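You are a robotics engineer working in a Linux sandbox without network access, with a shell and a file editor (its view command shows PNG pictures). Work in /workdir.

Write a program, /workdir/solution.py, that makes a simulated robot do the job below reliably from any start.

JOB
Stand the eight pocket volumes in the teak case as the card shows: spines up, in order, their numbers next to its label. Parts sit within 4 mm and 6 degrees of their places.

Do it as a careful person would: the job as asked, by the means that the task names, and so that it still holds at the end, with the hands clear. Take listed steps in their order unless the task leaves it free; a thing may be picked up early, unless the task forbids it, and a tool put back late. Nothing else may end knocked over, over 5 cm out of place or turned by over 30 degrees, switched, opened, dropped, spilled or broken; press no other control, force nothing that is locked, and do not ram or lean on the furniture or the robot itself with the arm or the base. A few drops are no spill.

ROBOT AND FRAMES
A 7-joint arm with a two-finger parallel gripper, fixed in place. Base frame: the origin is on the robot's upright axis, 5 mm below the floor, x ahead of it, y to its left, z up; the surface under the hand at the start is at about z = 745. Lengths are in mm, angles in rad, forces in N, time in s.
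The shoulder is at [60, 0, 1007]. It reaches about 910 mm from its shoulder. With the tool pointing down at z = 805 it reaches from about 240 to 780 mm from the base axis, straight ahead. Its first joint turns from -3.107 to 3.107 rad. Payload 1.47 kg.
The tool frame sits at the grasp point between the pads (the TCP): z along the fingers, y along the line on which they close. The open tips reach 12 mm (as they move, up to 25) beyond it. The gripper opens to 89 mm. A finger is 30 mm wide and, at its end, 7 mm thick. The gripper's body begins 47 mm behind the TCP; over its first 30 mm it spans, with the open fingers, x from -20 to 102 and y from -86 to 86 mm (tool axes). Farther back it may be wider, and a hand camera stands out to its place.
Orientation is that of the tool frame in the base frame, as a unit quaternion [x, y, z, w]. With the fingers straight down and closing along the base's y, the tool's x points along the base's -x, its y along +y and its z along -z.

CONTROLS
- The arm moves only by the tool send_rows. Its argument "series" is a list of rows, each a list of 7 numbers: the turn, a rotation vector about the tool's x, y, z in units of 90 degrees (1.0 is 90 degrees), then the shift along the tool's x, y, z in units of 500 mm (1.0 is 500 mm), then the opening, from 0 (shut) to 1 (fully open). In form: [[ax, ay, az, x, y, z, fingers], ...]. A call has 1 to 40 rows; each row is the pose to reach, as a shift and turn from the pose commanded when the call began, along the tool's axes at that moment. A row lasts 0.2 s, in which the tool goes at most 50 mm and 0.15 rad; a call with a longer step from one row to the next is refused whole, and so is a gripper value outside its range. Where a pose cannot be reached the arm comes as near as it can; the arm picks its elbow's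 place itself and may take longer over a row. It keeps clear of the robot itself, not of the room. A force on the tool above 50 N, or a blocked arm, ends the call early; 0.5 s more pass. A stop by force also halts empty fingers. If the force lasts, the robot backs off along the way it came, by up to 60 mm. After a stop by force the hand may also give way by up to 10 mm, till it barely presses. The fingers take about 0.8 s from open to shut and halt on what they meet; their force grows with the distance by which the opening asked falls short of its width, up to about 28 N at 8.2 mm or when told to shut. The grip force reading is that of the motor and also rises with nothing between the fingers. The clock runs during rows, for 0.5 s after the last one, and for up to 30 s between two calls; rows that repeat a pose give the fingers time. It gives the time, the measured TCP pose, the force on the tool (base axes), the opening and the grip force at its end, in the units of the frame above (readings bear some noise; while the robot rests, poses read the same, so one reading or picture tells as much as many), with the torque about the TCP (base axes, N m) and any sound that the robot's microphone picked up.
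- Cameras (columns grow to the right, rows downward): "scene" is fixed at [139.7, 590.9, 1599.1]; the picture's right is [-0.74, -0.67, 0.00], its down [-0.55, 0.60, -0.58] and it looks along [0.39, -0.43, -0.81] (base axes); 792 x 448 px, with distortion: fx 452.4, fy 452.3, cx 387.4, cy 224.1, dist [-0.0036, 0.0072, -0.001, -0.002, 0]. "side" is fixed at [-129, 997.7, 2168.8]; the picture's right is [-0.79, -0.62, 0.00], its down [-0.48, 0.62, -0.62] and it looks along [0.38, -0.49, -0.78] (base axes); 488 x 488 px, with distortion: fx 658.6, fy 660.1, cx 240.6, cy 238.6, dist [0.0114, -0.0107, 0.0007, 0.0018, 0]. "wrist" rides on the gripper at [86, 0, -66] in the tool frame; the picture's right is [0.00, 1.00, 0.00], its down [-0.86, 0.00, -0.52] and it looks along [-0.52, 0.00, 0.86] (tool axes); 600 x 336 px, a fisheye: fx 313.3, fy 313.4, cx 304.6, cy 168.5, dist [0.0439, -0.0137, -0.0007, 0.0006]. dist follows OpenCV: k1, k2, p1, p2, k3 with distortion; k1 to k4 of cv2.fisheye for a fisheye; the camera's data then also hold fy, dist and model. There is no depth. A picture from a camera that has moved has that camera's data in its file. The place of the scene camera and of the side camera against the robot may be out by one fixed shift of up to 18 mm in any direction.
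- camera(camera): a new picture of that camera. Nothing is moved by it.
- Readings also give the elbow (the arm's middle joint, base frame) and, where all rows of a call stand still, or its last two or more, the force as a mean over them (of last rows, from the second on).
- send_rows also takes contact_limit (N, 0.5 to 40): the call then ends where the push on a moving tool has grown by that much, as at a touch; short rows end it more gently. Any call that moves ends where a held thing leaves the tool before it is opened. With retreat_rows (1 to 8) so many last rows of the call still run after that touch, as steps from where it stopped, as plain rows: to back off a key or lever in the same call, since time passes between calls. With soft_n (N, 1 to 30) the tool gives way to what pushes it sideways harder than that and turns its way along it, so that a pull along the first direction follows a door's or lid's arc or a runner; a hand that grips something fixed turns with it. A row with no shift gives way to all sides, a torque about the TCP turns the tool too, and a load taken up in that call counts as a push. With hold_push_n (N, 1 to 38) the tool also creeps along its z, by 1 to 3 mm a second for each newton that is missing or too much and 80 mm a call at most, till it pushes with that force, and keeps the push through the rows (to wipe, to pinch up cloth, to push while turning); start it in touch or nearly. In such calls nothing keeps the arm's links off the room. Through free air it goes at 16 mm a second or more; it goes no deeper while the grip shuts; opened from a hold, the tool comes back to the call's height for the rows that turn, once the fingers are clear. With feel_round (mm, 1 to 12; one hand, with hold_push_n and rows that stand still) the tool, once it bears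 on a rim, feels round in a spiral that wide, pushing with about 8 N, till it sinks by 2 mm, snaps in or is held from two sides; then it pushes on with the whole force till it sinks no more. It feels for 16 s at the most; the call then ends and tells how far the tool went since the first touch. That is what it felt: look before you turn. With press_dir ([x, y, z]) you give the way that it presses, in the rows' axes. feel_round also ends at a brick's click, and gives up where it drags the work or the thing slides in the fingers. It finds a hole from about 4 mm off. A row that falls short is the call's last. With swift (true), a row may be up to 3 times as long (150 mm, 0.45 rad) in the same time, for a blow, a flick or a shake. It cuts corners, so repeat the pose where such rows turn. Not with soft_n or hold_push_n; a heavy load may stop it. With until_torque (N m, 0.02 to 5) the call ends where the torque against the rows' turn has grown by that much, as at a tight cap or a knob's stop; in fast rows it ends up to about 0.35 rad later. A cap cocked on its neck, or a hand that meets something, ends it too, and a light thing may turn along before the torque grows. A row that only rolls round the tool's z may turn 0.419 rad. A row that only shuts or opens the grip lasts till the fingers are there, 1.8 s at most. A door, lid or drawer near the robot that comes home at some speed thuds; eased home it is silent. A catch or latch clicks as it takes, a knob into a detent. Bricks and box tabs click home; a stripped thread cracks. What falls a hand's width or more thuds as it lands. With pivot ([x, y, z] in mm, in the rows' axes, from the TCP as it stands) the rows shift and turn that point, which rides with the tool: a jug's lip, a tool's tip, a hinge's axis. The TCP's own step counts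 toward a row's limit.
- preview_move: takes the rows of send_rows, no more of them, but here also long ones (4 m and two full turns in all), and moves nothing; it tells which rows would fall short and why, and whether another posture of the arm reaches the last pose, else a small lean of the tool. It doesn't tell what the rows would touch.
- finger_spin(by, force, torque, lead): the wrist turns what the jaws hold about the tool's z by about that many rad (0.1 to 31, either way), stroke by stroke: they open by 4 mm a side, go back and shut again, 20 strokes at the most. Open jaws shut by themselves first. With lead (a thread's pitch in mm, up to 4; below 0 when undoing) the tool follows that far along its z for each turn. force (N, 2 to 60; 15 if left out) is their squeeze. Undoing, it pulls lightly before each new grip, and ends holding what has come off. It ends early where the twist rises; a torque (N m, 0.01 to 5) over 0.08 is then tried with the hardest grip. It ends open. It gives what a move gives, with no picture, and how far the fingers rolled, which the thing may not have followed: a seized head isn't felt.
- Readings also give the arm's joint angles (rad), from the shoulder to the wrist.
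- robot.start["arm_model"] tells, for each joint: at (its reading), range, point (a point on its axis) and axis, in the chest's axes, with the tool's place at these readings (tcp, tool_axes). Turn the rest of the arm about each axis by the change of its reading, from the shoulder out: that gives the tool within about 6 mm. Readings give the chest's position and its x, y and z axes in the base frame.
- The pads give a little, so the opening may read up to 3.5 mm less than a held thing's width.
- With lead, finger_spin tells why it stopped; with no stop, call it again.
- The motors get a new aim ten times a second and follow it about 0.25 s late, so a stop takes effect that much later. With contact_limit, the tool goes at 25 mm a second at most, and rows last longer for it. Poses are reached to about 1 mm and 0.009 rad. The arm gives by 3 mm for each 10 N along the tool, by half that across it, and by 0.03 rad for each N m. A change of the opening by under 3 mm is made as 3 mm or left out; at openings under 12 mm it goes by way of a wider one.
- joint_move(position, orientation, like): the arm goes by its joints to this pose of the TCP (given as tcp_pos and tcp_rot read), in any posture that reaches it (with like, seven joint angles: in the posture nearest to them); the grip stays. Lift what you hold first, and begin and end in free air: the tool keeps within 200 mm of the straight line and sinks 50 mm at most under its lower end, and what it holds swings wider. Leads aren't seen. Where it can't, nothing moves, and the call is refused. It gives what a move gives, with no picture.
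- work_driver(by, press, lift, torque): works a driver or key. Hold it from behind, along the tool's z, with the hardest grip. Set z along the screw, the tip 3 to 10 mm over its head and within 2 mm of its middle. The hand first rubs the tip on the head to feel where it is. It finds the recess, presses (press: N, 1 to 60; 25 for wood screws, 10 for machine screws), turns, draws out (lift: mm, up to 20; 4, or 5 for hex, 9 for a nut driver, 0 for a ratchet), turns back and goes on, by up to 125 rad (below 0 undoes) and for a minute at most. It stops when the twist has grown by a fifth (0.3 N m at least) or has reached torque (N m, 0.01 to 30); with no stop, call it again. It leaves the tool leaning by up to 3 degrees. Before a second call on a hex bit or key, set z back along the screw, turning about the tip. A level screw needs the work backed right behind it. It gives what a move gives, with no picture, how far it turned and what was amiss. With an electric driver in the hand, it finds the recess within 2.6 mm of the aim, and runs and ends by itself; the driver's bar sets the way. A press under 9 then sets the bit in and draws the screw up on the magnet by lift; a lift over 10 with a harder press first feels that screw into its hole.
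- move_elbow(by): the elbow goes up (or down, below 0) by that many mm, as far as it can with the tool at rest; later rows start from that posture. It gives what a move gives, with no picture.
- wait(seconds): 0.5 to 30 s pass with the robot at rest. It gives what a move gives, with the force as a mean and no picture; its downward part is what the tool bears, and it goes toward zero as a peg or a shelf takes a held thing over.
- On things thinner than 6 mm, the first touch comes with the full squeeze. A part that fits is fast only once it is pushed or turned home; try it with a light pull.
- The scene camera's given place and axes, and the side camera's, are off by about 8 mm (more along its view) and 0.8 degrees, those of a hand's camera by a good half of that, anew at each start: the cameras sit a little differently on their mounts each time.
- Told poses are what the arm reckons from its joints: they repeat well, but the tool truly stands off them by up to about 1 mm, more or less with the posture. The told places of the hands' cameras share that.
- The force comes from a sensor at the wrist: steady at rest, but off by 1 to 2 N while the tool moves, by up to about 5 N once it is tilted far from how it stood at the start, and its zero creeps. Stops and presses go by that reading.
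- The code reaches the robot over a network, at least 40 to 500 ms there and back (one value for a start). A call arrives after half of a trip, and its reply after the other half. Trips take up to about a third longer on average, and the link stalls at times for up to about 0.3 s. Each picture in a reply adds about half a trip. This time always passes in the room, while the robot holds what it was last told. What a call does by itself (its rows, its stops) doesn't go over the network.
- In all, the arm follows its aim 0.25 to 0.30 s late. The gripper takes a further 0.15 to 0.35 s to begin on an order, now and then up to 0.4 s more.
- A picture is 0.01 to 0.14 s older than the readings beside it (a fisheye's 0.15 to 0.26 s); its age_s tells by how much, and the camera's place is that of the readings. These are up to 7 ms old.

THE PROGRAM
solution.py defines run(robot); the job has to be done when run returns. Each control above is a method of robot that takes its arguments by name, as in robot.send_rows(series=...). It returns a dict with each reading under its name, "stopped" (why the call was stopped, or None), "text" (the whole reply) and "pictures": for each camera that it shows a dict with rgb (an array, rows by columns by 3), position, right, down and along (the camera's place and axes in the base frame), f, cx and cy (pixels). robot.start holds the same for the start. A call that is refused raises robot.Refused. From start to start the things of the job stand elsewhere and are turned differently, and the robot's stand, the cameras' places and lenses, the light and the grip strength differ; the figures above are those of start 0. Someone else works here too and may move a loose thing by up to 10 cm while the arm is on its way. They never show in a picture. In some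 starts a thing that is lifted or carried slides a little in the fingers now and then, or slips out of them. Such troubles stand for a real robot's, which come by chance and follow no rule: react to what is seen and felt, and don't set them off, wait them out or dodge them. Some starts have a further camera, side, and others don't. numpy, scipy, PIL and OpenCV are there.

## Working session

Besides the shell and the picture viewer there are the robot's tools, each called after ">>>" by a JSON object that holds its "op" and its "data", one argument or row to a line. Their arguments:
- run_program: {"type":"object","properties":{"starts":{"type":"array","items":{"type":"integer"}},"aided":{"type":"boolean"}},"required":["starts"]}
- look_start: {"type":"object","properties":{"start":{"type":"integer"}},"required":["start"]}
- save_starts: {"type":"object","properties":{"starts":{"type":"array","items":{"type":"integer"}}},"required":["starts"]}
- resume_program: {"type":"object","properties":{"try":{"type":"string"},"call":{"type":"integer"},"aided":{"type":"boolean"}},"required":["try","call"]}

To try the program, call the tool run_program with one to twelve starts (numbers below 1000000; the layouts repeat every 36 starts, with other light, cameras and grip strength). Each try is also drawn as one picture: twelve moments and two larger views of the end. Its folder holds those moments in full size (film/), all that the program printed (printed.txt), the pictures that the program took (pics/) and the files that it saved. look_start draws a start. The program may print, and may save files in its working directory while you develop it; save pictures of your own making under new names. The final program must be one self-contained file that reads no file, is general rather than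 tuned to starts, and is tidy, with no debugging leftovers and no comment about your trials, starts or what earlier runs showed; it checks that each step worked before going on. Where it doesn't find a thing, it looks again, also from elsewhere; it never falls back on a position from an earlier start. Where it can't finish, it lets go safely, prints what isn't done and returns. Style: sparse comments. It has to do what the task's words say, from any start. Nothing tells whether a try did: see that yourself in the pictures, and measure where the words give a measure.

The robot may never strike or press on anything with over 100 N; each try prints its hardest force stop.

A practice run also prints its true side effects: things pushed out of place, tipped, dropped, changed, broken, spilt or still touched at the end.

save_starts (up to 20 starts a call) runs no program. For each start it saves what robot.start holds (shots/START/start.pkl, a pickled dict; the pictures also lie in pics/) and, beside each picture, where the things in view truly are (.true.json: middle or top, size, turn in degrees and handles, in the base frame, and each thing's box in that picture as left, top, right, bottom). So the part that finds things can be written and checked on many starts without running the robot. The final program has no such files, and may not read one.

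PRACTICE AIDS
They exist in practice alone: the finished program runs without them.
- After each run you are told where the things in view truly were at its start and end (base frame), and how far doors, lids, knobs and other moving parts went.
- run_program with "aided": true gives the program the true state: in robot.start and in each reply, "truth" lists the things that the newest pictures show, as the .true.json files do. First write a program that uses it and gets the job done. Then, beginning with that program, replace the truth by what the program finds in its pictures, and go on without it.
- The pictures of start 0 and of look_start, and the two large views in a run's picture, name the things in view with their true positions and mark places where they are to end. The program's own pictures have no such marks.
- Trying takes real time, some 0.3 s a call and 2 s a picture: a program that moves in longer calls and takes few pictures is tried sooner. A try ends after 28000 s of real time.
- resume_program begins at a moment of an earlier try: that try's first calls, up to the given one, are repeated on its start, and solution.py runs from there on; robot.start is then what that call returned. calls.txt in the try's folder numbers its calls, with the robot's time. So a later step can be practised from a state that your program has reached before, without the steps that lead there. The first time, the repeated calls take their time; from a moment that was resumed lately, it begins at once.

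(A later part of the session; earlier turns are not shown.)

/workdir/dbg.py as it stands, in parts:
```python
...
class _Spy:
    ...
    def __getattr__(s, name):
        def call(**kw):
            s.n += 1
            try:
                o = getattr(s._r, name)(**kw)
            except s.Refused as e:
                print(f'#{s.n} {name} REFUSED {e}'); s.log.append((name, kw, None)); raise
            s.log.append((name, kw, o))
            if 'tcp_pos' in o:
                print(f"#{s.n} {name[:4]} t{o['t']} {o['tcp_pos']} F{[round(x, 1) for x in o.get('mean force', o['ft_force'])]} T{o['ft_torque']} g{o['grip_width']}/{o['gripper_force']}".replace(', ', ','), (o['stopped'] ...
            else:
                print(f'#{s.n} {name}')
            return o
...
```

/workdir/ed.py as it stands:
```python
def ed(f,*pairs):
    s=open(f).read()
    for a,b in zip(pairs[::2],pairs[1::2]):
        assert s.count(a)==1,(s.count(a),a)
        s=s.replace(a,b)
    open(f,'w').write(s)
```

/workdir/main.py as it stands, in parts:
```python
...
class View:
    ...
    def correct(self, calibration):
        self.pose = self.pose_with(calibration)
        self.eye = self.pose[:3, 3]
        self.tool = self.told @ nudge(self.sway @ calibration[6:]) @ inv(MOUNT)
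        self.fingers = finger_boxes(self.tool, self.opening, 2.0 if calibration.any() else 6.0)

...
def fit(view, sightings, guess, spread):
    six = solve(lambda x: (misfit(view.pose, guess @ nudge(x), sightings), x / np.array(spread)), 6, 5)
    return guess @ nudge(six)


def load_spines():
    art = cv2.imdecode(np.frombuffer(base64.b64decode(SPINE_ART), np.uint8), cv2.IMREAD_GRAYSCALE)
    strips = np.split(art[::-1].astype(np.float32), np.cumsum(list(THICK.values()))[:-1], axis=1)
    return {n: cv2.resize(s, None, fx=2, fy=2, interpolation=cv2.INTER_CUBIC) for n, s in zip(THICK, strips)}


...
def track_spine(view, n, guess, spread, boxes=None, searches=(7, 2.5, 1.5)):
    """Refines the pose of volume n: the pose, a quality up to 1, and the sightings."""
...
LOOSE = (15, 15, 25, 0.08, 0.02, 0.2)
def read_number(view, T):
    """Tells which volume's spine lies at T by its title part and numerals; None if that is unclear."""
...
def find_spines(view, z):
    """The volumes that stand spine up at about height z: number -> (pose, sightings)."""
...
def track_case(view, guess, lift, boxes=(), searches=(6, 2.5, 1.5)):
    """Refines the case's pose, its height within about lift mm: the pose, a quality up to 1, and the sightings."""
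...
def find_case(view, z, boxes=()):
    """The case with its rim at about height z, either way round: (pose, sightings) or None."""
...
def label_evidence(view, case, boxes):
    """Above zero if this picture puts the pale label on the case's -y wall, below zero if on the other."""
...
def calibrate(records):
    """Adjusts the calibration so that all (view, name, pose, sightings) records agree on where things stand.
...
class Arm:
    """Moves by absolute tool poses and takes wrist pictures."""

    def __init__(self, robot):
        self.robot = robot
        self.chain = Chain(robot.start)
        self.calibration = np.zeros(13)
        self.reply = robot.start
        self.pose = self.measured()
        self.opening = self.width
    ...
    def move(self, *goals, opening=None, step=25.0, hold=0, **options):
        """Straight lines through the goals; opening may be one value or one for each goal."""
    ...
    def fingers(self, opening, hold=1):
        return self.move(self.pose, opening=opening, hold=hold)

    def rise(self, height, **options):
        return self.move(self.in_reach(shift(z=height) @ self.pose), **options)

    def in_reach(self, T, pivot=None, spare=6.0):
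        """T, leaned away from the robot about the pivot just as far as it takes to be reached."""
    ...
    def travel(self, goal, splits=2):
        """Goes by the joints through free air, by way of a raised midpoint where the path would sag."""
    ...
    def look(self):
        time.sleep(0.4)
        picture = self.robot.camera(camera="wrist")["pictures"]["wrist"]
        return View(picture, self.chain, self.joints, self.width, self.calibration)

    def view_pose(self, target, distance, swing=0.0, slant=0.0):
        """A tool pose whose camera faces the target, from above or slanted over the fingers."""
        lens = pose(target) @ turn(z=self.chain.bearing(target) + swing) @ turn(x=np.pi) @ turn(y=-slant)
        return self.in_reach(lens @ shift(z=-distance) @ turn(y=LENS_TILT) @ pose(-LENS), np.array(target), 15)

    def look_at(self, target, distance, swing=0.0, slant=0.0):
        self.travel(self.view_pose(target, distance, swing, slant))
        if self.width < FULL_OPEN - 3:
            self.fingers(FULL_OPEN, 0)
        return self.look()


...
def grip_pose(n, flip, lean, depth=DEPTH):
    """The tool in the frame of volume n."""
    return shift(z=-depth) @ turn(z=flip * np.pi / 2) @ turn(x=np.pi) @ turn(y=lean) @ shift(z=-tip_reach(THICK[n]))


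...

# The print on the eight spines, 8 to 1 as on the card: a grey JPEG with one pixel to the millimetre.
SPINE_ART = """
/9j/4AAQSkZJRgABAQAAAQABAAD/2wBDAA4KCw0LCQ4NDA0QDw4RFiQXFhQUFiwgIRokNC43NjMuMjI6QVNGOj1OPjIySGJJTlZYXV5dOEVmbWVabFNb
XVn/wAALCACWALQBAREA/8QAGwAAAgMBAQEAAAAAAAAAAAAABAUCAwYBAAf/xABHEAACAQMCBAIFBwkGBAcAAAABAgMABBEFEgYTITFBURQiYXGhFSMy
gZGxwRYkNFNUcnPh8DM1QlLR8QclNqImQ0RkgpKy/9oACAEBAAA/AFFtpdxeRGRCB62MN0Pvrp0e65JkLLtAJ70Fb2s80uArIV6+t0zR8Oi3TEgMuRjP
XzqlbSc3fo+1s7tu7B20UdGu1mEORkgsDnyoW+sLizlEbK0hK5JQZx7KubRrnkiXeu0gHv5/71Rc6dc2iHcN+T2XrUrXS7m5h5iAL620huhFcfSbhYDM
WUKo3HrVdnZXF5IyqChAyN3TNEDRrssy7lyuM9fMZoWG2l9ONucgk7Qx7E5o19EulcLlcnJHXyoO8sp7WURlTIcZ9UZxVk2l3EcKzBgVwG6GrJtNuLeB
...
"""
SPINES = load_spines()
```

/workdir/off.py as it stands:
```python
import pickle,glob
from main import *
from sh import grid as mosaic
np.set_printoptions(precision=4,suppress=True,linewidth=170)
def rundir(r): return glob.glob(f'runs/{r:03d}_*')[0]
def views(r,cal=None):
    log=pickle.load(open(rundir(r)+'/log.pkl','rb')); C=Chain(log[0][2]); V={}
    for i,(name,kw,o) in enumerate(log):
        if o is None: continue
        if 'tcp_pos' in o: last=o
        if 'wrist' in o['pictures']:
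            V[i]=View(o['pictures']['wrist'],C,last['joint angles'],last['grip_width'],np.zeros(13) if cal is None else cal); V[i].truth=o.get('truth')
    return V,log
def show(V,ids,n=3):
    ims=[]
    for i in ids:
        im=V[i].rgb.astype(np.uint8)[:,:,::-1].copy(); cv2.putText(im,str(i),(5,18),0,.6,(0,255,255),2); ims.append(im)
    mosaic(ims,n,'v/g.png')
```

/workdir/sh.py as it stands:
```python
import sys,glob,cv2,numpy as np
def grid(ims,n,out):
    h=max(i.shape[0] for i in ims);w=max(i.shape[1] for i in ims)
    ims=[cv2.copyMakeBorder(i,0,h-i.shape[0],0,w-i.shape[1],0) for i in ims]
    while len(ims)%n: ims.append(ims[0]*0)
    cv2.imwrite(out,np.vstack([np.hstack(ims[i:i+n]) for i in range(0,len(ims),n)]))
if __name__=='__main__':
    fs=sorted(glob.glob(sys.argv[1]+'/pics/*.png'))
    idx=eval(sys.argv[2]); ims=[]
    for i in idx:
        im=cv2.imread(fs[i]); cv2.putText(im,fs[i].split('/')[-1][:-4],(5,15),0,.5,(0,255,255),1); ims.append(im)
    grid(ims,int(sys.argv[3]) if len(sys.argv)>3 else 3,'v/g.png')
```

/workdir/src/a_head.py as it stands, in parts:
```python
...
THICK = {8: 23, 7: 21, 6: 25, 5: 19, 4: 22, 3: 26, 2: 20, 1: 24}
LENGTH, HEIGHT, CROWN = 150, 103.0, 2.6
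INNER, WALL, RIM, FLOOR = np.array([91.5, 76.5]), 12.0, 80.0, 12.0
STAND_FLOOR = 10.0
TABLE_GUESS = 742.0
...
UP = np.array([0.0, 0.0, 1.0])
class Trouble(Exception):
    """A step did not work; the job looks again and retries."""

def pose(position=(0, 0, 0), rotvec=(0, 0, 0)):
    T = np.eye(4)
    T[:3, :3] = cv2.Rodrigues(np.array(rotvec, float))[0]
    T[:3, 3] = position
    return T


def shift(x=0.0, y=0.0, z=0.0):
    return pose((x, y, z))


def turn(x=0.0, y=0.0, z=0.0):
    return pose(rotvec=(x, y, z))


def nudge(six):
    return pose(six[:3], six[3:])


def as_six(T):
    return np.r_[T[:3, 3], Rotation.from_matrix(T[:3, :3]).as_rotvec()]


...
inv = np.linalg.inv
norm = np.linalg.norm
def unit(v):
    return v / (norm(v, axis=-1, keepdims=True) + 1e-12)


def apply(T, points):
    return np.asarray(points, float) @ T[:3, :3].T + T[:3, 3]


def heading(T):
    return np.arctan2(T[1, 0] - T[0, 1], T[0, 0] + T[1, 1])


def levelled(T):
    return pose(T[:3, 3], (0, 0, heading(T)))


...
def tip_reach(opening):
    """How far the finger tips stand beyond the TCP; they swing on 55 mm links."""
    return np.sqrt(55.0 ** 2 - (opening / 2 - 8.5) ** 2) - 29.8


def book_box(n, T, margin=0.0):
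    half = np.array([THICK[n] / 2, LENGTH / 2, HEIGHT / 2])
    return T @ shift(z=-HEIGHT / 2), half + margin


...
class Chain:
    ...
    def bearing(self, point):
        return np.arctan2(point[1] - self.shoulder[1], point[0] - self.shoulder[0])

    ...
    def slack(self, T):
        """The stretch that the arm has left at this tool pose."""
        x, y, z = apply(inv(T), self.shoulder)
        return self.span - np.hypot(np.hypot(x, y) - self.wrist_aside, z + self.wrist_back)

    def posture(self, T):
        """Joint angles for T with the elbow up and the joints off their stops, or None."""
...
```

View /workdir/v/g.png

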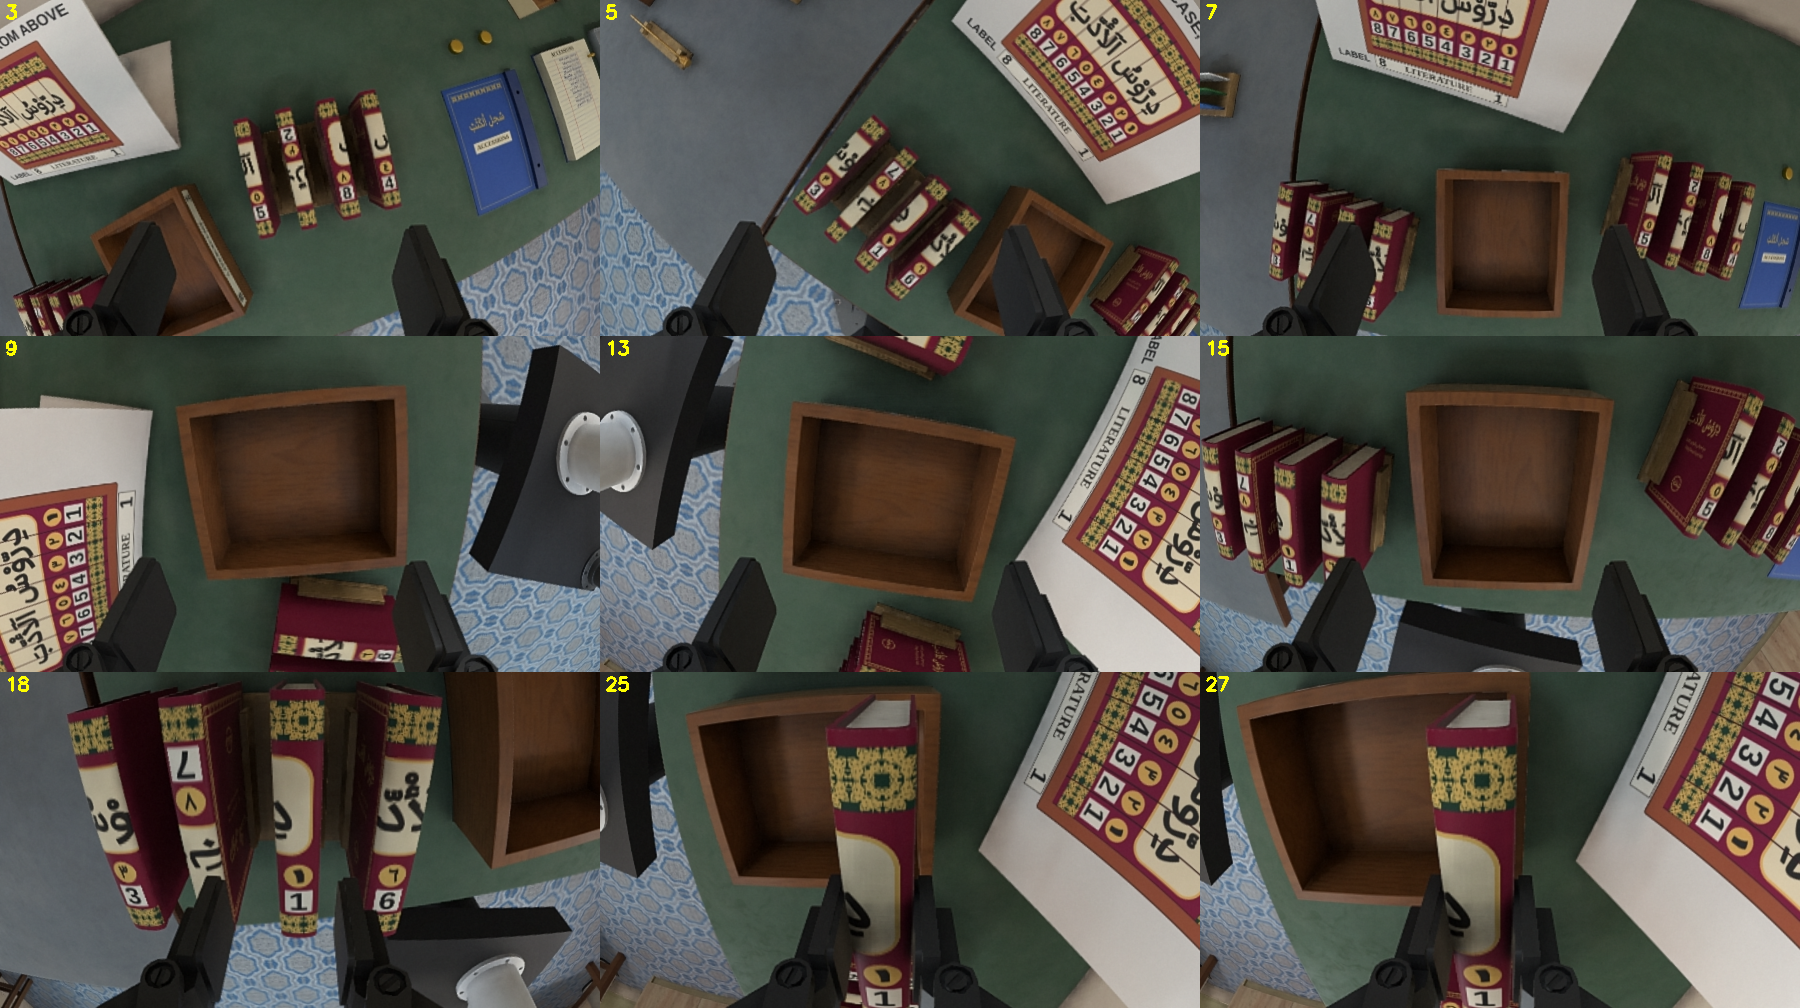

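```bash
cd /workdir; sed -i 's/^LENGTH, HEIGHT, CROWN = 150, 103.0, 2.6/LENGTH, HEIGHT, CROWN = 150, 105.7, 2.6/' src/a_head.py
cat > mk.py <<'E'
import glob,sys,re
s=''.join(open(f).read() for f in sorted(glob.glob('src/[a-y]_*.py')))
s=s.rstrip('\n')+'\n\n\n# The print on the eight spines, 8 to 1 as on the card: a grey JPEG with one pixel to the millimetre.\nSPINE_ART = """\n'+open('art.txt').read()+'\n"""\nSPINES = load_spines()\n'
open('main.py','w').write(s+'dbg=print\n')
if sys.argv[1:]: open('solution.py','w').write(s+'dbg=print\n'+''.join(open(f).read() for f in sys.argv[1:]))
else: open('solution.py','w').write(re.sub(r'(?m)^ *dbg\(.*\n','',s))
E
cat > src/d_job.py <<'E'

DEPTH = 22.0
AT_RIM = RIM - FLOOR + 6
OVER_ROW = HEIGHT + 14


def grip_pose(n, flip, lean, depth=DEPTH):
    """The tool in the frame of volume n."""
    return shift(z=-depth) @ turn(z=flip * np.pi / 2) @ turn(x=np.pi) @ turn(y=lean) @ shift(z=-tip_reach(THICK[n]))


def rolled(T, angle, pivot):
    return T @ pose(pivot, (0, angle, 0)) @ pose(-np.array(pivot))


class Scene:
    """Where the case and the volumes were last seen, and the looks that find them."""

    def __init__(self, arm, start):
        self.arm, self.chain = arm, arm.chain
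        eye, along = (np.array(start["pictures"]["scene"][key]) for key in ("position", "along"))
        self.bearing = self.chain.bearing(eye + along * (TABLE_GUESS + RIM - eye[2]) / along[2])
        self.table = TABLE_GUESS
        self.case = None
        self.books = {}
        self.views, self.records = [], []

    def boxes(self, but=None, margin=0.5):
        return [book_box(n, T, margin) for n, T in self.books.items() if n != but]

    def spot(self, swing, radius):
        point = apply(pose(self.chain.shoulder, (0, 0, self.bearing + swing)), (radius, 0, 0))
        return np.r_[point[:2], self.table + HEIGHT]

    def set_case(self, T):
        flipped = self.case is not None and T[:3, 0] @ self.case[:3, 0] < 0
        self.case = T @ turn(z=np.pi * flipped)

    def take_in(self, view):
        """Notes all that the picture shows, and gives it as records for the calibration."""
        self.views.append(view)
        spines = find_spines(view, self.table + HEIGHT + STAND_FLOOR - 3)
        records = [(view, n, T, sightings) for n, (T, sightings) in spines.items() if T[2, 2] > 0.98]
        self.books.update({n: T for _, n, T, _ in records})
        found = find_case(view, self.table + RIM, self.boxes())
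        if found and len(found[1]) >= 40:
            self.set_case(found[0])
            T, quality, sightings = track_case(view, self.case, 10, self.boxes(), (2.5, 1.5))
            if quality > 0.8:
                records.append((view, "case", T, sightings))
        dbg('seen', [r[1] for r in records], found and (found[0][:3, 3].round(), len(found[1])))
        return records

    def sweep(self, done):
        records = []
        for swing, radius in ((-0.5, 540), (0.5, 580), (0, 520), (0.6, 740), (0.9, 560), (-0.85, 480), (0, 380),
                              (0.25, 700), (-0.3, 700), (0.7, 380), (-0.6, 380), (1.2, 600), (-1.2, 560)):
            records += self.take_in(self.arm.look_at(self.spot(swing, radius), 380))
            if done(records):
                break
        return records

    def survey(self):
        arm = self.arm
        arm.rise(max(0, self.table + 330 - arm.pose[2, 3]), step=45)
        self.records = self.sweep(lambda records: len({record[1] for record in records}) == 9)
        if self.case is None:
            raise Trouble("the case is not to be seen")
        for swing, slant in ((-1.6, 0.3), (0, -0.25), (1.6, 0.3), (0, 0.45)):
            self.records += self.take_in(arm.look_at(self.case[:3, 3], 300, swing, slant))
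        if sum(record[1] == "case" for record in self.records) < 3:
            raise Trouble("the case is not seen clearly")
        self.recalibrate()
        for view, name, T, sightings in self.records:
            if name == "case":
                self.case = levelled(fit(view, sightings, T, (20, 20, 20, 0.002, 0.002, 0.2)))
            else:
                self.books[name] = fit(view, sightings, levelled(T), LOOSE)
        self.table = self.case[2, 3] - RIM
        self.find_label()
        dbg('case', as_six(self.case).round(3))

    def recalibrate(self):
        calibration, error = calibrate(self.records)
        dbg('cal', calibration.round(4), round(error, 2))
        if error > 2.0:
            raise Trouble("the pictures disagree")
        self.arm.calibration = calibration
        for view in self.views:
            view.correct(calibration)

    def find_label(self):
        def evidence():
            recent = [view for view in self.views if track_case(view, self.case, 1, self.boxes(), (2.5,))[1] > 0.6]
            return sum(label_evidence(view, self.case, self.boxes()) for view in recent)

        near = np.sign(apply(inv(self.case), self.chain.shoulder)[1])
        for side, slant in ((near, 0.55), (-near, 0.55), (near, 0.7), (-near, 0.7)):
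            if abs(evidence()) > 0.6:
                break
            wall = apply(self.case, (0, side * (INNER[1] + WALL), 0))
            swing = np.angle(np.exp(1j * (heading(self.case) + side * np.pi / 2 - self.chain.bearing(wall))))
            self.take_in(self.arm.look_at(wall, 400, np.clip(swing, -2.6, 2.6), slant))
        dbg('label', evidence())
        if abs(evidence()) < 0.3:
            raise Trouble("the label is not to be seen")
        if evidence() < 0:
            self.case = self.case @ turn(z=np.pi)

    def seek(self, n, near):
        """Looks for volume n where it was last known, then all over the table."""
        self.books.pop(n, None)
        if near is not None:
            for swing, slant in ((0, 0), (1.2, 0.35)):
                self.take_in(self.arm.look_at(np.r_[near[:2], self.table + HEIGHT], 300, swing, slant))
                if n in self.books:
                    return
        self.sweep(lambda records: n in self.books)
        if n not in self.books:
            raise Hopeless(f"volume {n} is not to be found")

    def follow_case(self, view, boxes=()):
        """Measures the case and the volumes in it anew; False if the case is not where it was."""
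        inside = {n: T for n, T in self.books.items() if np.all(np.abs((inv(self.case) @ T)[:2, 3]) < INNER)}
        for search in (2.5, 6):
            T, quality, sightings = track_case(view, self.case, 0.7, self.boxes() + list(boxes), (search, 2, 1.5))
            dbg('  case', round(quality, 2), len(sightings), as_six(inv(self.case) @ T)[[0, 1, 2, 5]].round(3))
            if quality > 0.75:
                break
        else:
            return False
        self.case = T
        for n, guess in inside.items():
            T, quality, _ = track_spine(view, n, levelled(guess), LOOSE, view.fingers + list(boxes))
            if quality > 0.8:
                self.books[n] = T
        return True

    def regain_case(self, boxes_in_tool):
        """Finds a case that was moved, with the tool upright so that a volume may stay in the fingers."""
        was = self.case
        for swing in (0, -1.3, 1.3):
            self.arm.travel(self.arm.view_pose(was[:3, 3], 440, swing, 0.45))
            view = self.arm.look()
            inside = [n for n, T in self.books.items() if np.all(np.abs((inv(was) @ T)[:2, 3]) < INNER)]
            spines = find_spines(view, self.table + HEIGHT + FLOOR)
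            self.books.update({n: T for n, (T, _) in spines.items() if n in self.books})
            boxes = self.boxes() + [(view.tool @ T, half) for T, half in boxes_in_tool]
            found = find_case(view, self.table + RIM, boxes)
            dbg('regain', found and found[0][:3, 3].round())
            if found and norm(found[0][:3, 3] - was[:3, 3]) < 180:
                self.set_case(found[0])
                self.books.update({n: self.case @ inv(was) @ self.books[n] for n in inside if n not in spines})
                return
        raise Trouble("the case is not where it was")


class Job:
    """Fills the case from its far end, each volume pressing the row together before it is let go."""

    def __init__(self, robot):
        self.arm = Arm(robot)
        self.chain = self.arm.chain
        self.scene = Scene(self.arm, robot.start)
        self.order, self.far = [], 1
        self.done = []
        self.held = None
        self.hand = self.hand_bias = self.taken_from = self.lost_at = None
        self.aim = np.zeros(2)

    def slot(self, n):
        before = self.order[:self.order.index(n)]
        return self.far * (INNER[0] - sum(THICK[k] for k in before) - THICK[n] / 2)

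    def in_case(self, x, lift=0.0, y=0.0):
        return self.scene.case @ shift(x, y, FLOOR + HEIGHT - RIM + lift)

    def offset(self, n):
        """How volume n stands off its place."""
        return as_six(inv(self.in_case(self.slot(n))) @ self.scene.books[n])

    def furthest(self, x, lift, grip):
        """x, or the nearest place short of it that the arm reaches with the volume upright."""
        while self.chain.slack(self.in_case(x, lift) @ grip) < 5 and self.far * x > -INNER[0]:
            x -= self.far
        return x

    def choose_grip(self, n, book):
        """The grip, and the angle by which a distant volume has to be tipped towards the robot."""
        toward = np.sign(apply(inv(book), self.chain.shoulder)[0])
        options = []
        for flip, lean in itertools.product((-1, 1), np.radians(np.arange(-15, 26, 5))):
            grip = grip_pose(n, flip, lean)
            entry = self.furthest(self.slot(n) - self.far * 10, AT_RIM, grip)
            short = abs(self.slot(n) - self.far * 10 - entry) + 99 * (self.chain.slack(self.in_case(entry, AT_RIM) @ grip) < 5)
            for roll in np.radians(np.arange(0, 33, 2)):
                tool = rolled(book, toward * roll, (0, 0, -DEPTH)) @ grip
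                if self.chain.slack(shift(z=DEPTH) @ tool) > 5:
                    ends = [self.chain.posture(self.arm.in_reach(T)) for T in (tool, self.in_case(entry, AT_RIM) @ grip)]
                    if all(q is not None for q in ends):
                        twist = max(abs(q[6]) + abs(q[2]) for q in ends)
                        options.append((abs(lean) + 1.5 * roll + 0.01 * short + 0.01 * twist, flip, lean, toward * roll))
                    break
        if not options:
            raise Hopeless(f"volume {n} is out of reach")
        _, flip, lean, roll = min(options)
        dbg('grip', flip, round(np.degrees(lean)), round(np.degrees(roll)))
        return grip_pose(n, flip, lean), roll

    def approach(self, n):
        """Hovers over volume n and measures it: its pose, the grip, the tipping angle and the arm's drift."""
        arm, scene = self.arm, self.scene
        if n not in scene.books:
            scene.seek(n, self.lost_at)
        for _ in range(4):
            was = levelled(scene.books[n])
            grip, roll = self.choose_grip(n, was)
            arm.travel(arm.in_reach(shift(z=DEPTH + 48) @ rolled(was, roll, (0, 0, -DEPTH)) @ grip @ shift(x=8)))
            arm.fingers(THICK[n] + 18 + 50 * abs(roll), 0)
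            view = arm.look()
            book, quality, _ = track_spine(view, n, was, LOOSE)
            dbg('pick', n, round(quality, 2), read_number(view, book), as_six(inv(was) @ book).round(3), round(book[2, 3] - scene.table, 1))
            if quality < 0.8 or read_number(view, book) not in (n, None):
                scene.seek(n, was[:3, 3])
                continue
            scene.books[n] = book
            if norm(book[:3, 3] - was[:3, 3]) < 6:
                pitch = np.arcsin(book[2, 1])
                return levelled(book) @ turn(x=pitch * (abs(pitch) > 0.025)), grip, roll, arm.pose @ inv(view.tool)
        raise Trouble(f"volume {n} is not seen clearly")

    def measure_held(self, view):
        """The held volume's pose in the tool's frame, and its sightings."""
        spread = (2, 10, 10, 0.15, 0.003, 0.03)
        for sink, pitch in itertools.product((0, 9), (0, 0.15, -0.15, 0.3, -0.3)):
            guess = view.tool @ self.hand @ shift(z=-sink) @ turn(x=pitch)
            T, quality, sightings = track_spine(view, self.held, guess, spread, [], (7, 4, 2, 1.5))
            dbg('  held', round(quality, 2), len(sightings), as_six(inv(view.tool @ self.hand) @ T).round(3))
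            if quality > 0.72 and len(sightings) >= 12:
                return inv(view.tool) @ T, sightings
        raise Trouble(f"volume {self.held} is not seen in the fingers")

    def gripping(self):
        return self.held is not None and abs(self.arm.width - THICK[self.held]) < 6

    def pick(self, n):
        arm, scene = self.arm, self.scene
        book, grip, roll, drift = self.approach(n)
        astride = drift @ rolled(book, roll, (0, 0, -DEPTH)) @ grip
        if not (arm.move(arm.in_reach(shift(z=DEPTH + 14) @ astride, spare=1), step=12, contact_limit=8)
                and arm.move(astride, step=4, contact_limit=6)):
            raise Trouble(f"the fingers met something at volume {n}")
        if roll:
            edge = (np.sign(roll) * THICK[n] / 2, 0, -HEIGHT)
            tipped = drift @ rolled(book, roll, edge) @ grip
            arm.fingers(THICK[n] + 5 + DEPTH * abs(roll), 0)
            arm.move(tipped, step=3, contact_limit=10)
        arm.fingers(0, 2)
        self.held, self.hand, self.taken_from = n, inv(grip), book
        self.aim, self.hand_bias = np.zeros(2), np.zeros(6)
        del scene.books[n]
        if not self.gripping():
            raise Trouble(f"volume {n} is not in the fingers")
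        view = arm.look()
        hand, sightings = self.measure_held(view)
        if not roll and all(record[1] != "held" for record in scene.records):
            scene.records.append((view, "held", self.hand, sightings))
            scene.views.append(view)
            scene.recalibrate()
            hand = self.measure_held(view)[0]
        if not roll and book[2, 1] == 0:
            self.hand_bias[3] = np.clip((view.tool @ hand)[2, 1], -0.01, 0.01)
        self.lift(scene.table + FLOOR + HEIGHT + OVER_ROW - book[2, 3] + 25 * abs(roll))

    def lift(self, height):
        arm = self.arm
        foot = apply(arm.pose @ self.hand, (0, 0, -HEIGHT))
        path = [arm.in_reach(shift(z=z) @ arm.pose, foot + z * UP, 3) for z in np.linspace(0, height, 7)[1:]]
        if not (arm.move(*path, step=8) and self.gripping()):
            raise Trouble(f"volume {self.held} did not come up")

    def hover(self, x):
        """Carries the held volume over the case and measures both; gives the arm's drift."""
        arm, scene = self.arm, self.scene
        for _ in range(2):
            over = self.in_case(x, OVER_ROW + 4)
            tool = over @ inv(self.hand)
            arm.travel(arm.in_reach(pose(35 * unit(tool[:3, 0] * (1, 1, 0))) @ tool, apply(over, (0, 0, -HEIGHT))))
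            if not self.gripping():
                raise Trouble(f"volume {self.held} slipped out")
            view = arm.look()
            slid = as_six(inv(self.hand) @ self.measure_held(view)[0]) - self.hand_bias
            self.hand = self.hand @ nudge(slid * (1, 1, 1, 1, 0, 0.5))
            if scene.follow_case(view, [book_box(self.held, view.tool @ self.hand, 1.5)]):
                return arm.pose @ inv(view.tool)
            scene.regain_case([book_box(self.held, self.hand, 2)])
        raise Trouble("the case is not seen clearly")

    def place(self):
        arm, n, far = self.arm, self.held, self.far
        slot, last = self.slot(n), n == self.order[-1]
        drift = self.hover(self.furthest(slot - far * 14, AT_RIM, inv(self.hand)))
        grip = inv(self.hand)

        def tool(x, lift):
            return drift @ self.in_case(x + self.aim[0], lift, self.aim[1]) @ grip

        behind = max(0.0, -far * self.offset(self.done[-1])[0]) if self.done else 0.0
        room = far * slot + INNER[0] - THICK[n] / 2 - behind
        entry = self.furthest(slot - far * (behind + (10 if last else min(10, room / 2))), AT_RIM, grip)
        tips = apply(grip, [(x, 0, tip_reach(THICK[n])) for x in (-15, 15)])
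        lift = 2.0 + (-tips[:, 2].min() - CROWN if self.done else 0)
        arm.move(arm.in_reach(tool(entry, OVER_ROW), apply(self.in_case(entry, OVER_ROW), (0, 0, -HEIGHT))), step=15)
        if not arm.move(tool(entry, AT_RIM), step=5, contact_limit=6):
            raise Trouble(f"volume {n} met something over the case")
        if last:
            arm.move(tool(slot + far * 0.5, AT_RIM), step=3, hold=1, contact_limit=12)
            down = [tool(slot - far, AT_RIM), tool(slot - far, AT_RIM - 14), tool(slot - far * 1.7, lift)]
        else:
            down = [tool(entry, AT_RIM - 14), tool(entry, lift)]
        before = arm.reply
        if not arm.move(*down, step=4, contact_limit=8 if last else 5):
            self.learn_from_touch(before)
            raise Trouble(f"volume {n} caught on the way in")
        if not last:
            arm.move(tool(self.furthest(slot + far * 2, lift, grip), lift), step=3, hold=2, contact_limit=14)
            arm.move(tool(self.furthest(slot + far * 2, lift, grip) - far * 2.2, lift), step=3, hold=1)
        self.scene.books[n] = shift(z=-lift) @ inv(drift) @ arm.pose @ self.hand
        arm.fingers(THICK[n] + 4, 2)
        self.held = None
        self.done.append(n)
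        self.inspect()

    def learn_from_touch(self, before):
        """Shifts the aim away from the end of the volume that caught."""
        twist = (np.array(self.arm.reply["ft_torque"]) - before["ft_torque"]) @ self.scene.case[:3, 0]
        dbg('  twist', twist)
        if abs(twist) > 0.04:
            self.aim[1] -= np.sign(twist) * 1.0
        elif self.held == self.order[-1]:
            self.aim[0] += self.far * 0.7

    def inspect(self):
        """Looks into the case and keeps only those volumes as done that stand properly."""
        arm, scene = self.arm, self.scene
        up = arm.in_reach(shift(z=30) @ arm.pose)
        arm.move(up, arm.in_reach(shift(z=45) @ up @ shift(x=35)), opening=(arm.opening, 60), hold=1)
        view = arm.look()
        if not scene.follow_case(view):
            scene.regain_case([])
        dbg('  row', [self.offset(n)[0].round(1).item() for n in self.done], self.offset(self.done[-1]).round(3))

    def step(self):
        """Does the next thing; False once the job is done."""
        if not self.order:
            self.scene.survey()
            self.far = 1 if apply(inv(self.scene.case), self.chain.shoulder)[0] < 0 else -1
            self.order = sorted(THICK)[::self.far]
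        elif self.held:
            self.place()
        elif len(self.done) < len(self.order):
            self.pick(self.order[len(self.done)])
        else:
            return False
        return True

    def recover(self):
        arm = self.arm
        if self.held and not self.gripping():
            self.lost_at, self.held = arm.pose[:3, 3], None
            if arm.width > 5:
                arm.fingers(arm.width + 8)
        lowest = apply(arm.pose @ self.hand, (0, 0, -HEIGHT)) if self.held else apply(arm.pose, (0, 0, 60))
        arm.rise(max(0, self.scene.table + FLOOR + OVER_ROW - lowest[2]), step=10)


def run(robot):
    job = Job(robot)
    troubles = 0
    while troubles < 14:
        try:
            if not job.step():
                break
        except Hopeless as reason:
            print("Giving up:", reason)
            break
        except Trouble as trouble:
            print("Retrying:", trouble)
            troubles += 1
            job.recover()
    missing = [n for n in THICK if n not in job.done]
    print(f"Not done: volumes {sorted(missing)} are not in place." if missing else "All eight volumes stand in the case.")
E
python3 - <<'E'
from ed import ed
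ed('src/a_head.py','''def pose(position''','''class Hopeless(Exception):
    """The job cannot be finished."""


def pose(position''')
E
cat > st.py <<'E'
# summary of runs: troubles and outcome
import sys,glob,re
for r in range(int(sys.argv[1]),int(sys.argv[-1])+1):
    for d in glob.glob(f'runs/{r:03d}_*'):
        L=open(d+'/printed.txt').read().splitlines(); out=[]; n='';b=''
        for l in L:
            if l.startswith('#'): n=l.split()[0]
            if l.startswith('pick'): b=l.split()[1]
            if l.startswith(('Retry','Giving','Not done','All eight','CRASH','regain','flat')) or 'Error' in l: out.append(n+' '+l.replace('Retrying: ','')[:75])
            m=re.match(r'  held \S+ \d+ \[(.*)\]',l)
            if m:
                v=[float(x) for x in m.group(1).split()]
                if abs(v[2])>2 or abs(v[1])>2 or abs(v[3])>.02: out.append(f'slid{b}({v[1]:.0f},{v[2]:.0f},{v[3]:.2f})')
        row=[l for l in L if l.startswith('  row')]
        print(d[5:],'|',' | '.join(out),'|',row[-1][6:row[-1].index(']')+1] if row else '')
E
python3 mk.py dbg.py
```

```text
(no output)
```

>>> {"op": "run_program", "data": {
  "starts": [0]
}}

```text
start 0: the program ran to its end; ended at 649 s after 296 calls; force stops 0; side effects: vs vol8 is still touched; picture: runs/007_start0/film.png
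truly, at the start (base frame, mm): teak book case middle [465.0, 142.0, 785.0], turned 19.0 degrees; pocket volume middle [364.0, 451.0, 807.0], turned -85.0 degrees; pocket volume middle [369.0, 398.0, 807.0], turned 95.0 degrees; pocket volume middle [373.0, 344.0, 807.0], turned -85.0 degrees; pocket volume middle [378.0, 290.0, 807.0], turned -85.0 degrees; pocket volume middle [587.0, -25.0, 807.0], turned -85.0 degrees; pocket volume middle [591.0, -79.0, 807.0], turned 95.0 degrees; pocket volume middle [595.0, -133.0, 807.0], turned -85.0 degrees; pocket volume middle [600.0, -187.0, 807.0], turned -85.0 degrees; sorting stand middle [593.0, -106.0, 764.0], turned -85.0 degrees
truly, at the end (base frame, mm): teak book case middle [465.0, 142.0, 785.0], turned 19.0 degrees; pocket volume middle [498.0, 154.0, 809.0], turned 19.0 degrees; pocket volume middle [412.0, 124.0, 809.0], turned 19.0 degrees; pocket volume middle [540.0, 168.0, 809.0], turned 19.0 degrees; pocket volume middle [434.0, 132.0, 809.0], turned 19.0 degrees; pocket volume middle [455.0, 139.0, 809.0], turned 19.0 degrees; pocket volume middle [519.0, 162.0, 809.0], turned 19.0 degrees; pocket volume middle [533.0, 25.0, 1071.0], turned -148.0 degrees; pocket volume middle [475.0, 145.0, 809.0], turned 19.0 degrees; sorting stand middle [593.0, -106.0, 764.0], turned -85.0 degrees
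.01] g22.6/28.2 
#285 camera
  held 0.95 27 [ 0.002 -0.004 -0.084 -0.005 -0.    -0.001]
  case 0.0 6 [ 0. -0.  0. -0.]
  case 0.0 6 [ 0. -0.  0. -0.]
#286 join t622.9 [578.0,153.8,1144.6] F[-0.4,-0.1,-2.8] T[0.01,-0.05,0.0] g22.6/27.8 
#287 camera
regain None
#288 join t628.3 [529.9,26.6,1144.9] F[-0.2,0.1,-2.7] T[-0.01,-0.03,0.01] g22.6/27.8 
#289 camera
regain [470. 124. 824.]
#290 join t635.7 [372.4,128.0,1007.6] F[-0.3,0.1,-2.6] T[-0.01,-0.06,0.01] g22.6/27.9 
#291 camera
  held 0.95 27 [ 0.002 -0.004 -0.047 -0.004  0.     0.   ]
  case 0.0 6 [ 0.  0.  0. -0.]
  case 0.0 6 [ 0.  0.  0. -0.]
#292 join t638.9 [577.2,155.9,1146.0] F[-0.4,0.2,-2.4] T[-0.03,-0.05,-0.01] g22.6/28.1 
#293 camera
regain None
#294 join t644.8 [529.1,29.0,1145.9] F[-1.0,0.1,-2.5] T[-0.02,-0.07,0.0] g22.6/27.7 
#295 camera
regain [471. 122. 824.]
Retrying: the case is not seen clearly
#296 send t649.2 [529.9,29.5,1146.1] F[-0.4,0.3,-2.7] T[-0.04,-0.06,0.0] g22.6/28.3 
Not done: volumes [8] are not in place.
```

```bash
cd /workdir; python3 st.py 7; grep -E 'stopped|^  case|^  row|^label|^cal' runs/007_start0/printed.txt | cut -c1-150
```

```text
007_start0 | slid1(-0,-5,-0.00) | #63 regain None | #65 regain None | #67 regain None | #67 the case is not where it was | slid3(-0,-4,-0.01) | #126 regain None | #128 regain None | #130 regain None | #130 the case is not where it was | slid6(-0,-6,-0.01) | #135 regain None | #137 regain None | #139 regain None | #139 the case is not where it was | slid6(-0,-4,-0.01) | #144 regain None | #146 regain None | #148 regain None | #148 the case is not where it was | #153 regain None | #155 regain None | #157 regain None | #157 the case is not where it was | slid6(-0,-5,-0.01) | #194 volume 8 did not come up | slid8(-0,-4,0.00) | #210 regain None | #212 regain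 None | #214 regain None | #214 the case is not where it was | #219 regain None | #221 regain [468. 129. 823.] | #225 regain None | #227 regain None | #229 regain None | #229 the case is not where it was | slid8(-0,-10,-0.01) | #234 regain None | #236 regain [471. 122. 824.] | #240 regain None | #242 regain [470. 124. 824.] | #242 the case is not seen clearly | #247 regain None | #249 regain [471. 122. 824.] | #253 regain None | #255 regain [471. 122. 823.] | #255 the case is not seen clearly | slid8(0,-3,0.00) | #260 regain None | #262 regain None | #264 regain None | #264 the case is not where it was | #269 regain None | #271 regain None | #273 regain None | #273 the case is not where it was | slid8(-0,-3,-0.02) | #278 regain None | #280 regain None | #282 regain None | #282 the case is not where it was | #287 regain None | #289 regain [470. 124. 824.] | #293 regain None | #295 regain [471. 122. 824.] | #295 the case is not seen clearly | #296 Not done: volumes [8] are not in place. | [0.5, 0.7, 0.7, 0.8, 0.4, 0.1, -0.1]
cal [ 8.8108  0.5181 -1.7549 -0.009   0.0027 -0.005   0.0001  0.0009 -0.0009 -0.0002  0.0002  0.0002 -0.0002] 0.22
label 0.8390173521552602
cal [ 8.1978  0.6181 -1.8066 -0.0087  0.0044 -0.0051  0.0001  0.0009 -0.0013 -0.0001  0.0006  0.0002 -0.0005] 0.23
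  case 0.89 37 [ 0.38  -0.747  0.042 -0.001]
  case 1.0 35 [-0.134  0.324 -0.267  0.002]
  row [0.2] [ 0.167 -0.04  -0.039  0.004 -0.    -0.002]
  case 0.91 35 [-0.259  0.618  0.034 -0.   ]
  case 0.97 37 [ 0.224 -0.177  0.287 -0.001]
  row [0.7, -0.8] [-0.802  0.848 -0.523  0.004  0.    -0.005]
  case 0.0 18 [-0.349 -0.681 -0.239 -0.   ]
  case 0.0 18 [-0.348 -0.682 -0.238 -0.   ]
  case 1.0 19 [ 0.001 -0.836 -0.269 -0.   ]
  case 1.0 26 [-0.327  0.004 -0.088  0.004]
  row [0.4, 0.5, 0.5] [ 0.458  0.046 -0.237  0.002 -0.    -0.005]
  case 1.0 19 [ 0.351  0.638 -0.161 -0.003]
  case 0.96 27 [-0.49  -0.121 -0.22   0.004]
  row [0.5, 0.6, 0.6, -0.2] [-0.159 -0.781  0.576  0.003 -0.    -0.004]
  case 0.95 20 [-0.027  0.647 -0.192 -0.003]
  case 0.96 25 [ 0.215 -0.848 -0.307  0.008]
  row [0.4, 0.5, 0.4, 0.1, -0.2] [-0.244 -0.491  0.218 -0.001  0.    -0.01 ]
  case 0.0 5 [-0.  0.  0.  0.]
  case 0.0 5 [-0.  0.  0.  0.]
  case 0.0 3 [-0.  0.  0.  0.]
  case 0.0 3 [-0.  0.  0.  0.]
  case 0.0 3 [-0.  0.  0.  0.]
  case 0.0 3 [-0.  0.  0.  0.]
  case 0.0 3 [-0.  0.  0.  0.]
  case 0.0 3 [-0.  0.  0.  0.]
  case 1.0 11 [ 0.106  0.308  0.001 -0.003]
#164 send t349.0 [430.6,131.3,885.6] F[-0.4,0.1,-2.1] T[0.06,-0.04,0.01] g24.8/27.9 stopped in row 5: the force on the tool changed by as much as was 
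  case 0.95 22 [-0.519 -0.484  0.049 -0.007]
  row [0.7, 0.7, 0.6, 0.7, 0.4, -0.2] [-0.193  0.145  0.711  0.001  0.     0.007]
  case 1.0 15 [ 0.503  0.977 -0.088 -0.001]
  case 0.96 24 [ 0.119  0.187 -0.204  0.   ]
  row [0.5, 0.7, 0.7, 0.8, 0.4, 0.1, -0.1] [-0.147 -0.492  0.524  0.006 -0.     0.001]
#194 send t402.8 [595.5,-131.9,895.9] F[-0.5,-0.2,-0.2] T[0.03,-0.09,0.0] g0.0/19.6 stopped in row 5: the held thing left the tool; the commanded pose
  case 0.0 6 [ 0.  0.  0. -0.]
  case 0.0 6 [ 0.  0.  0. -0.]
  case 0.0 6 [ 0.  0.  0. -0.]
  case 0.0 6 [ 0.  0.  0. -0.]
  case 0.0 6 [-0.  0.  0. -0.]
  case 0.0 6 [-0.  0.  0. -0.]
  case 0.0 6 [-0.  0.  0. -0.]
  case 0.0 6 [-0.  0.  0. -0.]
  case 0.0 6 [ 0. -0.  0. -0.]
  case 0.0 6 [ 0. -0.  0. -0.]
  case 0.0 1 [0. 0. 0. 0.]
  case 0.0 6 [0. 0. 0. 0.]
  case 0.0 6 [ 0. -0.  0.  0.]
  case 0.0 6 [ 0. -0.  0.  0.]
  case 0.0 6 [ 0. -0.  0. -0.]
  case 0.0 6 [ 0. -0.  0. -0.]
  case 0.0 6 [ 0. -0.  0. -0.]
  case 0.0 6 [ 0. -0.  0. -0.]
  case 0.0 6 [ 0. -0.  0. -0.]
  case 0.0 6 [ 0. -0.  0. -0.]
  case 0.0 6 [ 0. -0.  0. -0.]
  case 0.0 6 [ 0. -0.  0. -0.]
  case 0.0 6 [ 0.  0.  0. -0.]
  case 0.0 6 [ 0.  0.  0. -0.]
```

```bash
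cd /workdir; python3 -c "
from off import *
V,log=views(7); k=sorted(V); print(k); f=lambda n:[i for i in k if i<=n][-1]; show(V,[f(61),f(124),f(208),f(186),f(210),221])"
```

```text
[0, 3, 5, 7, 9, 11, 13, 15, 18, 22, 25, 33, 36, 40, 43, 51, 54, 58, 61, 63, 65, 67, 70, 78, 81, 85, 88, 96, 99, 103, 106, 114, 117, 121, 124, 126, 128, 130, 133, 135, 137, 139, 142, 144, 146, 148, 151, 153, 155, 157, 160, 168, 171, 175, 178, 186, 189, 193, 198, 201, 205, 208, 210, 212, 214, 217, 219, 221, 223, 225, 227, 229, 232, 234, 236, 238, 240, 242, 245, 247, 249, 251, 253, 255, 258, 260, 262, 264, 267, 269, 271, 273, 276, 278, 280, 282, 285, 287, 289, 291, 293, 295]
```

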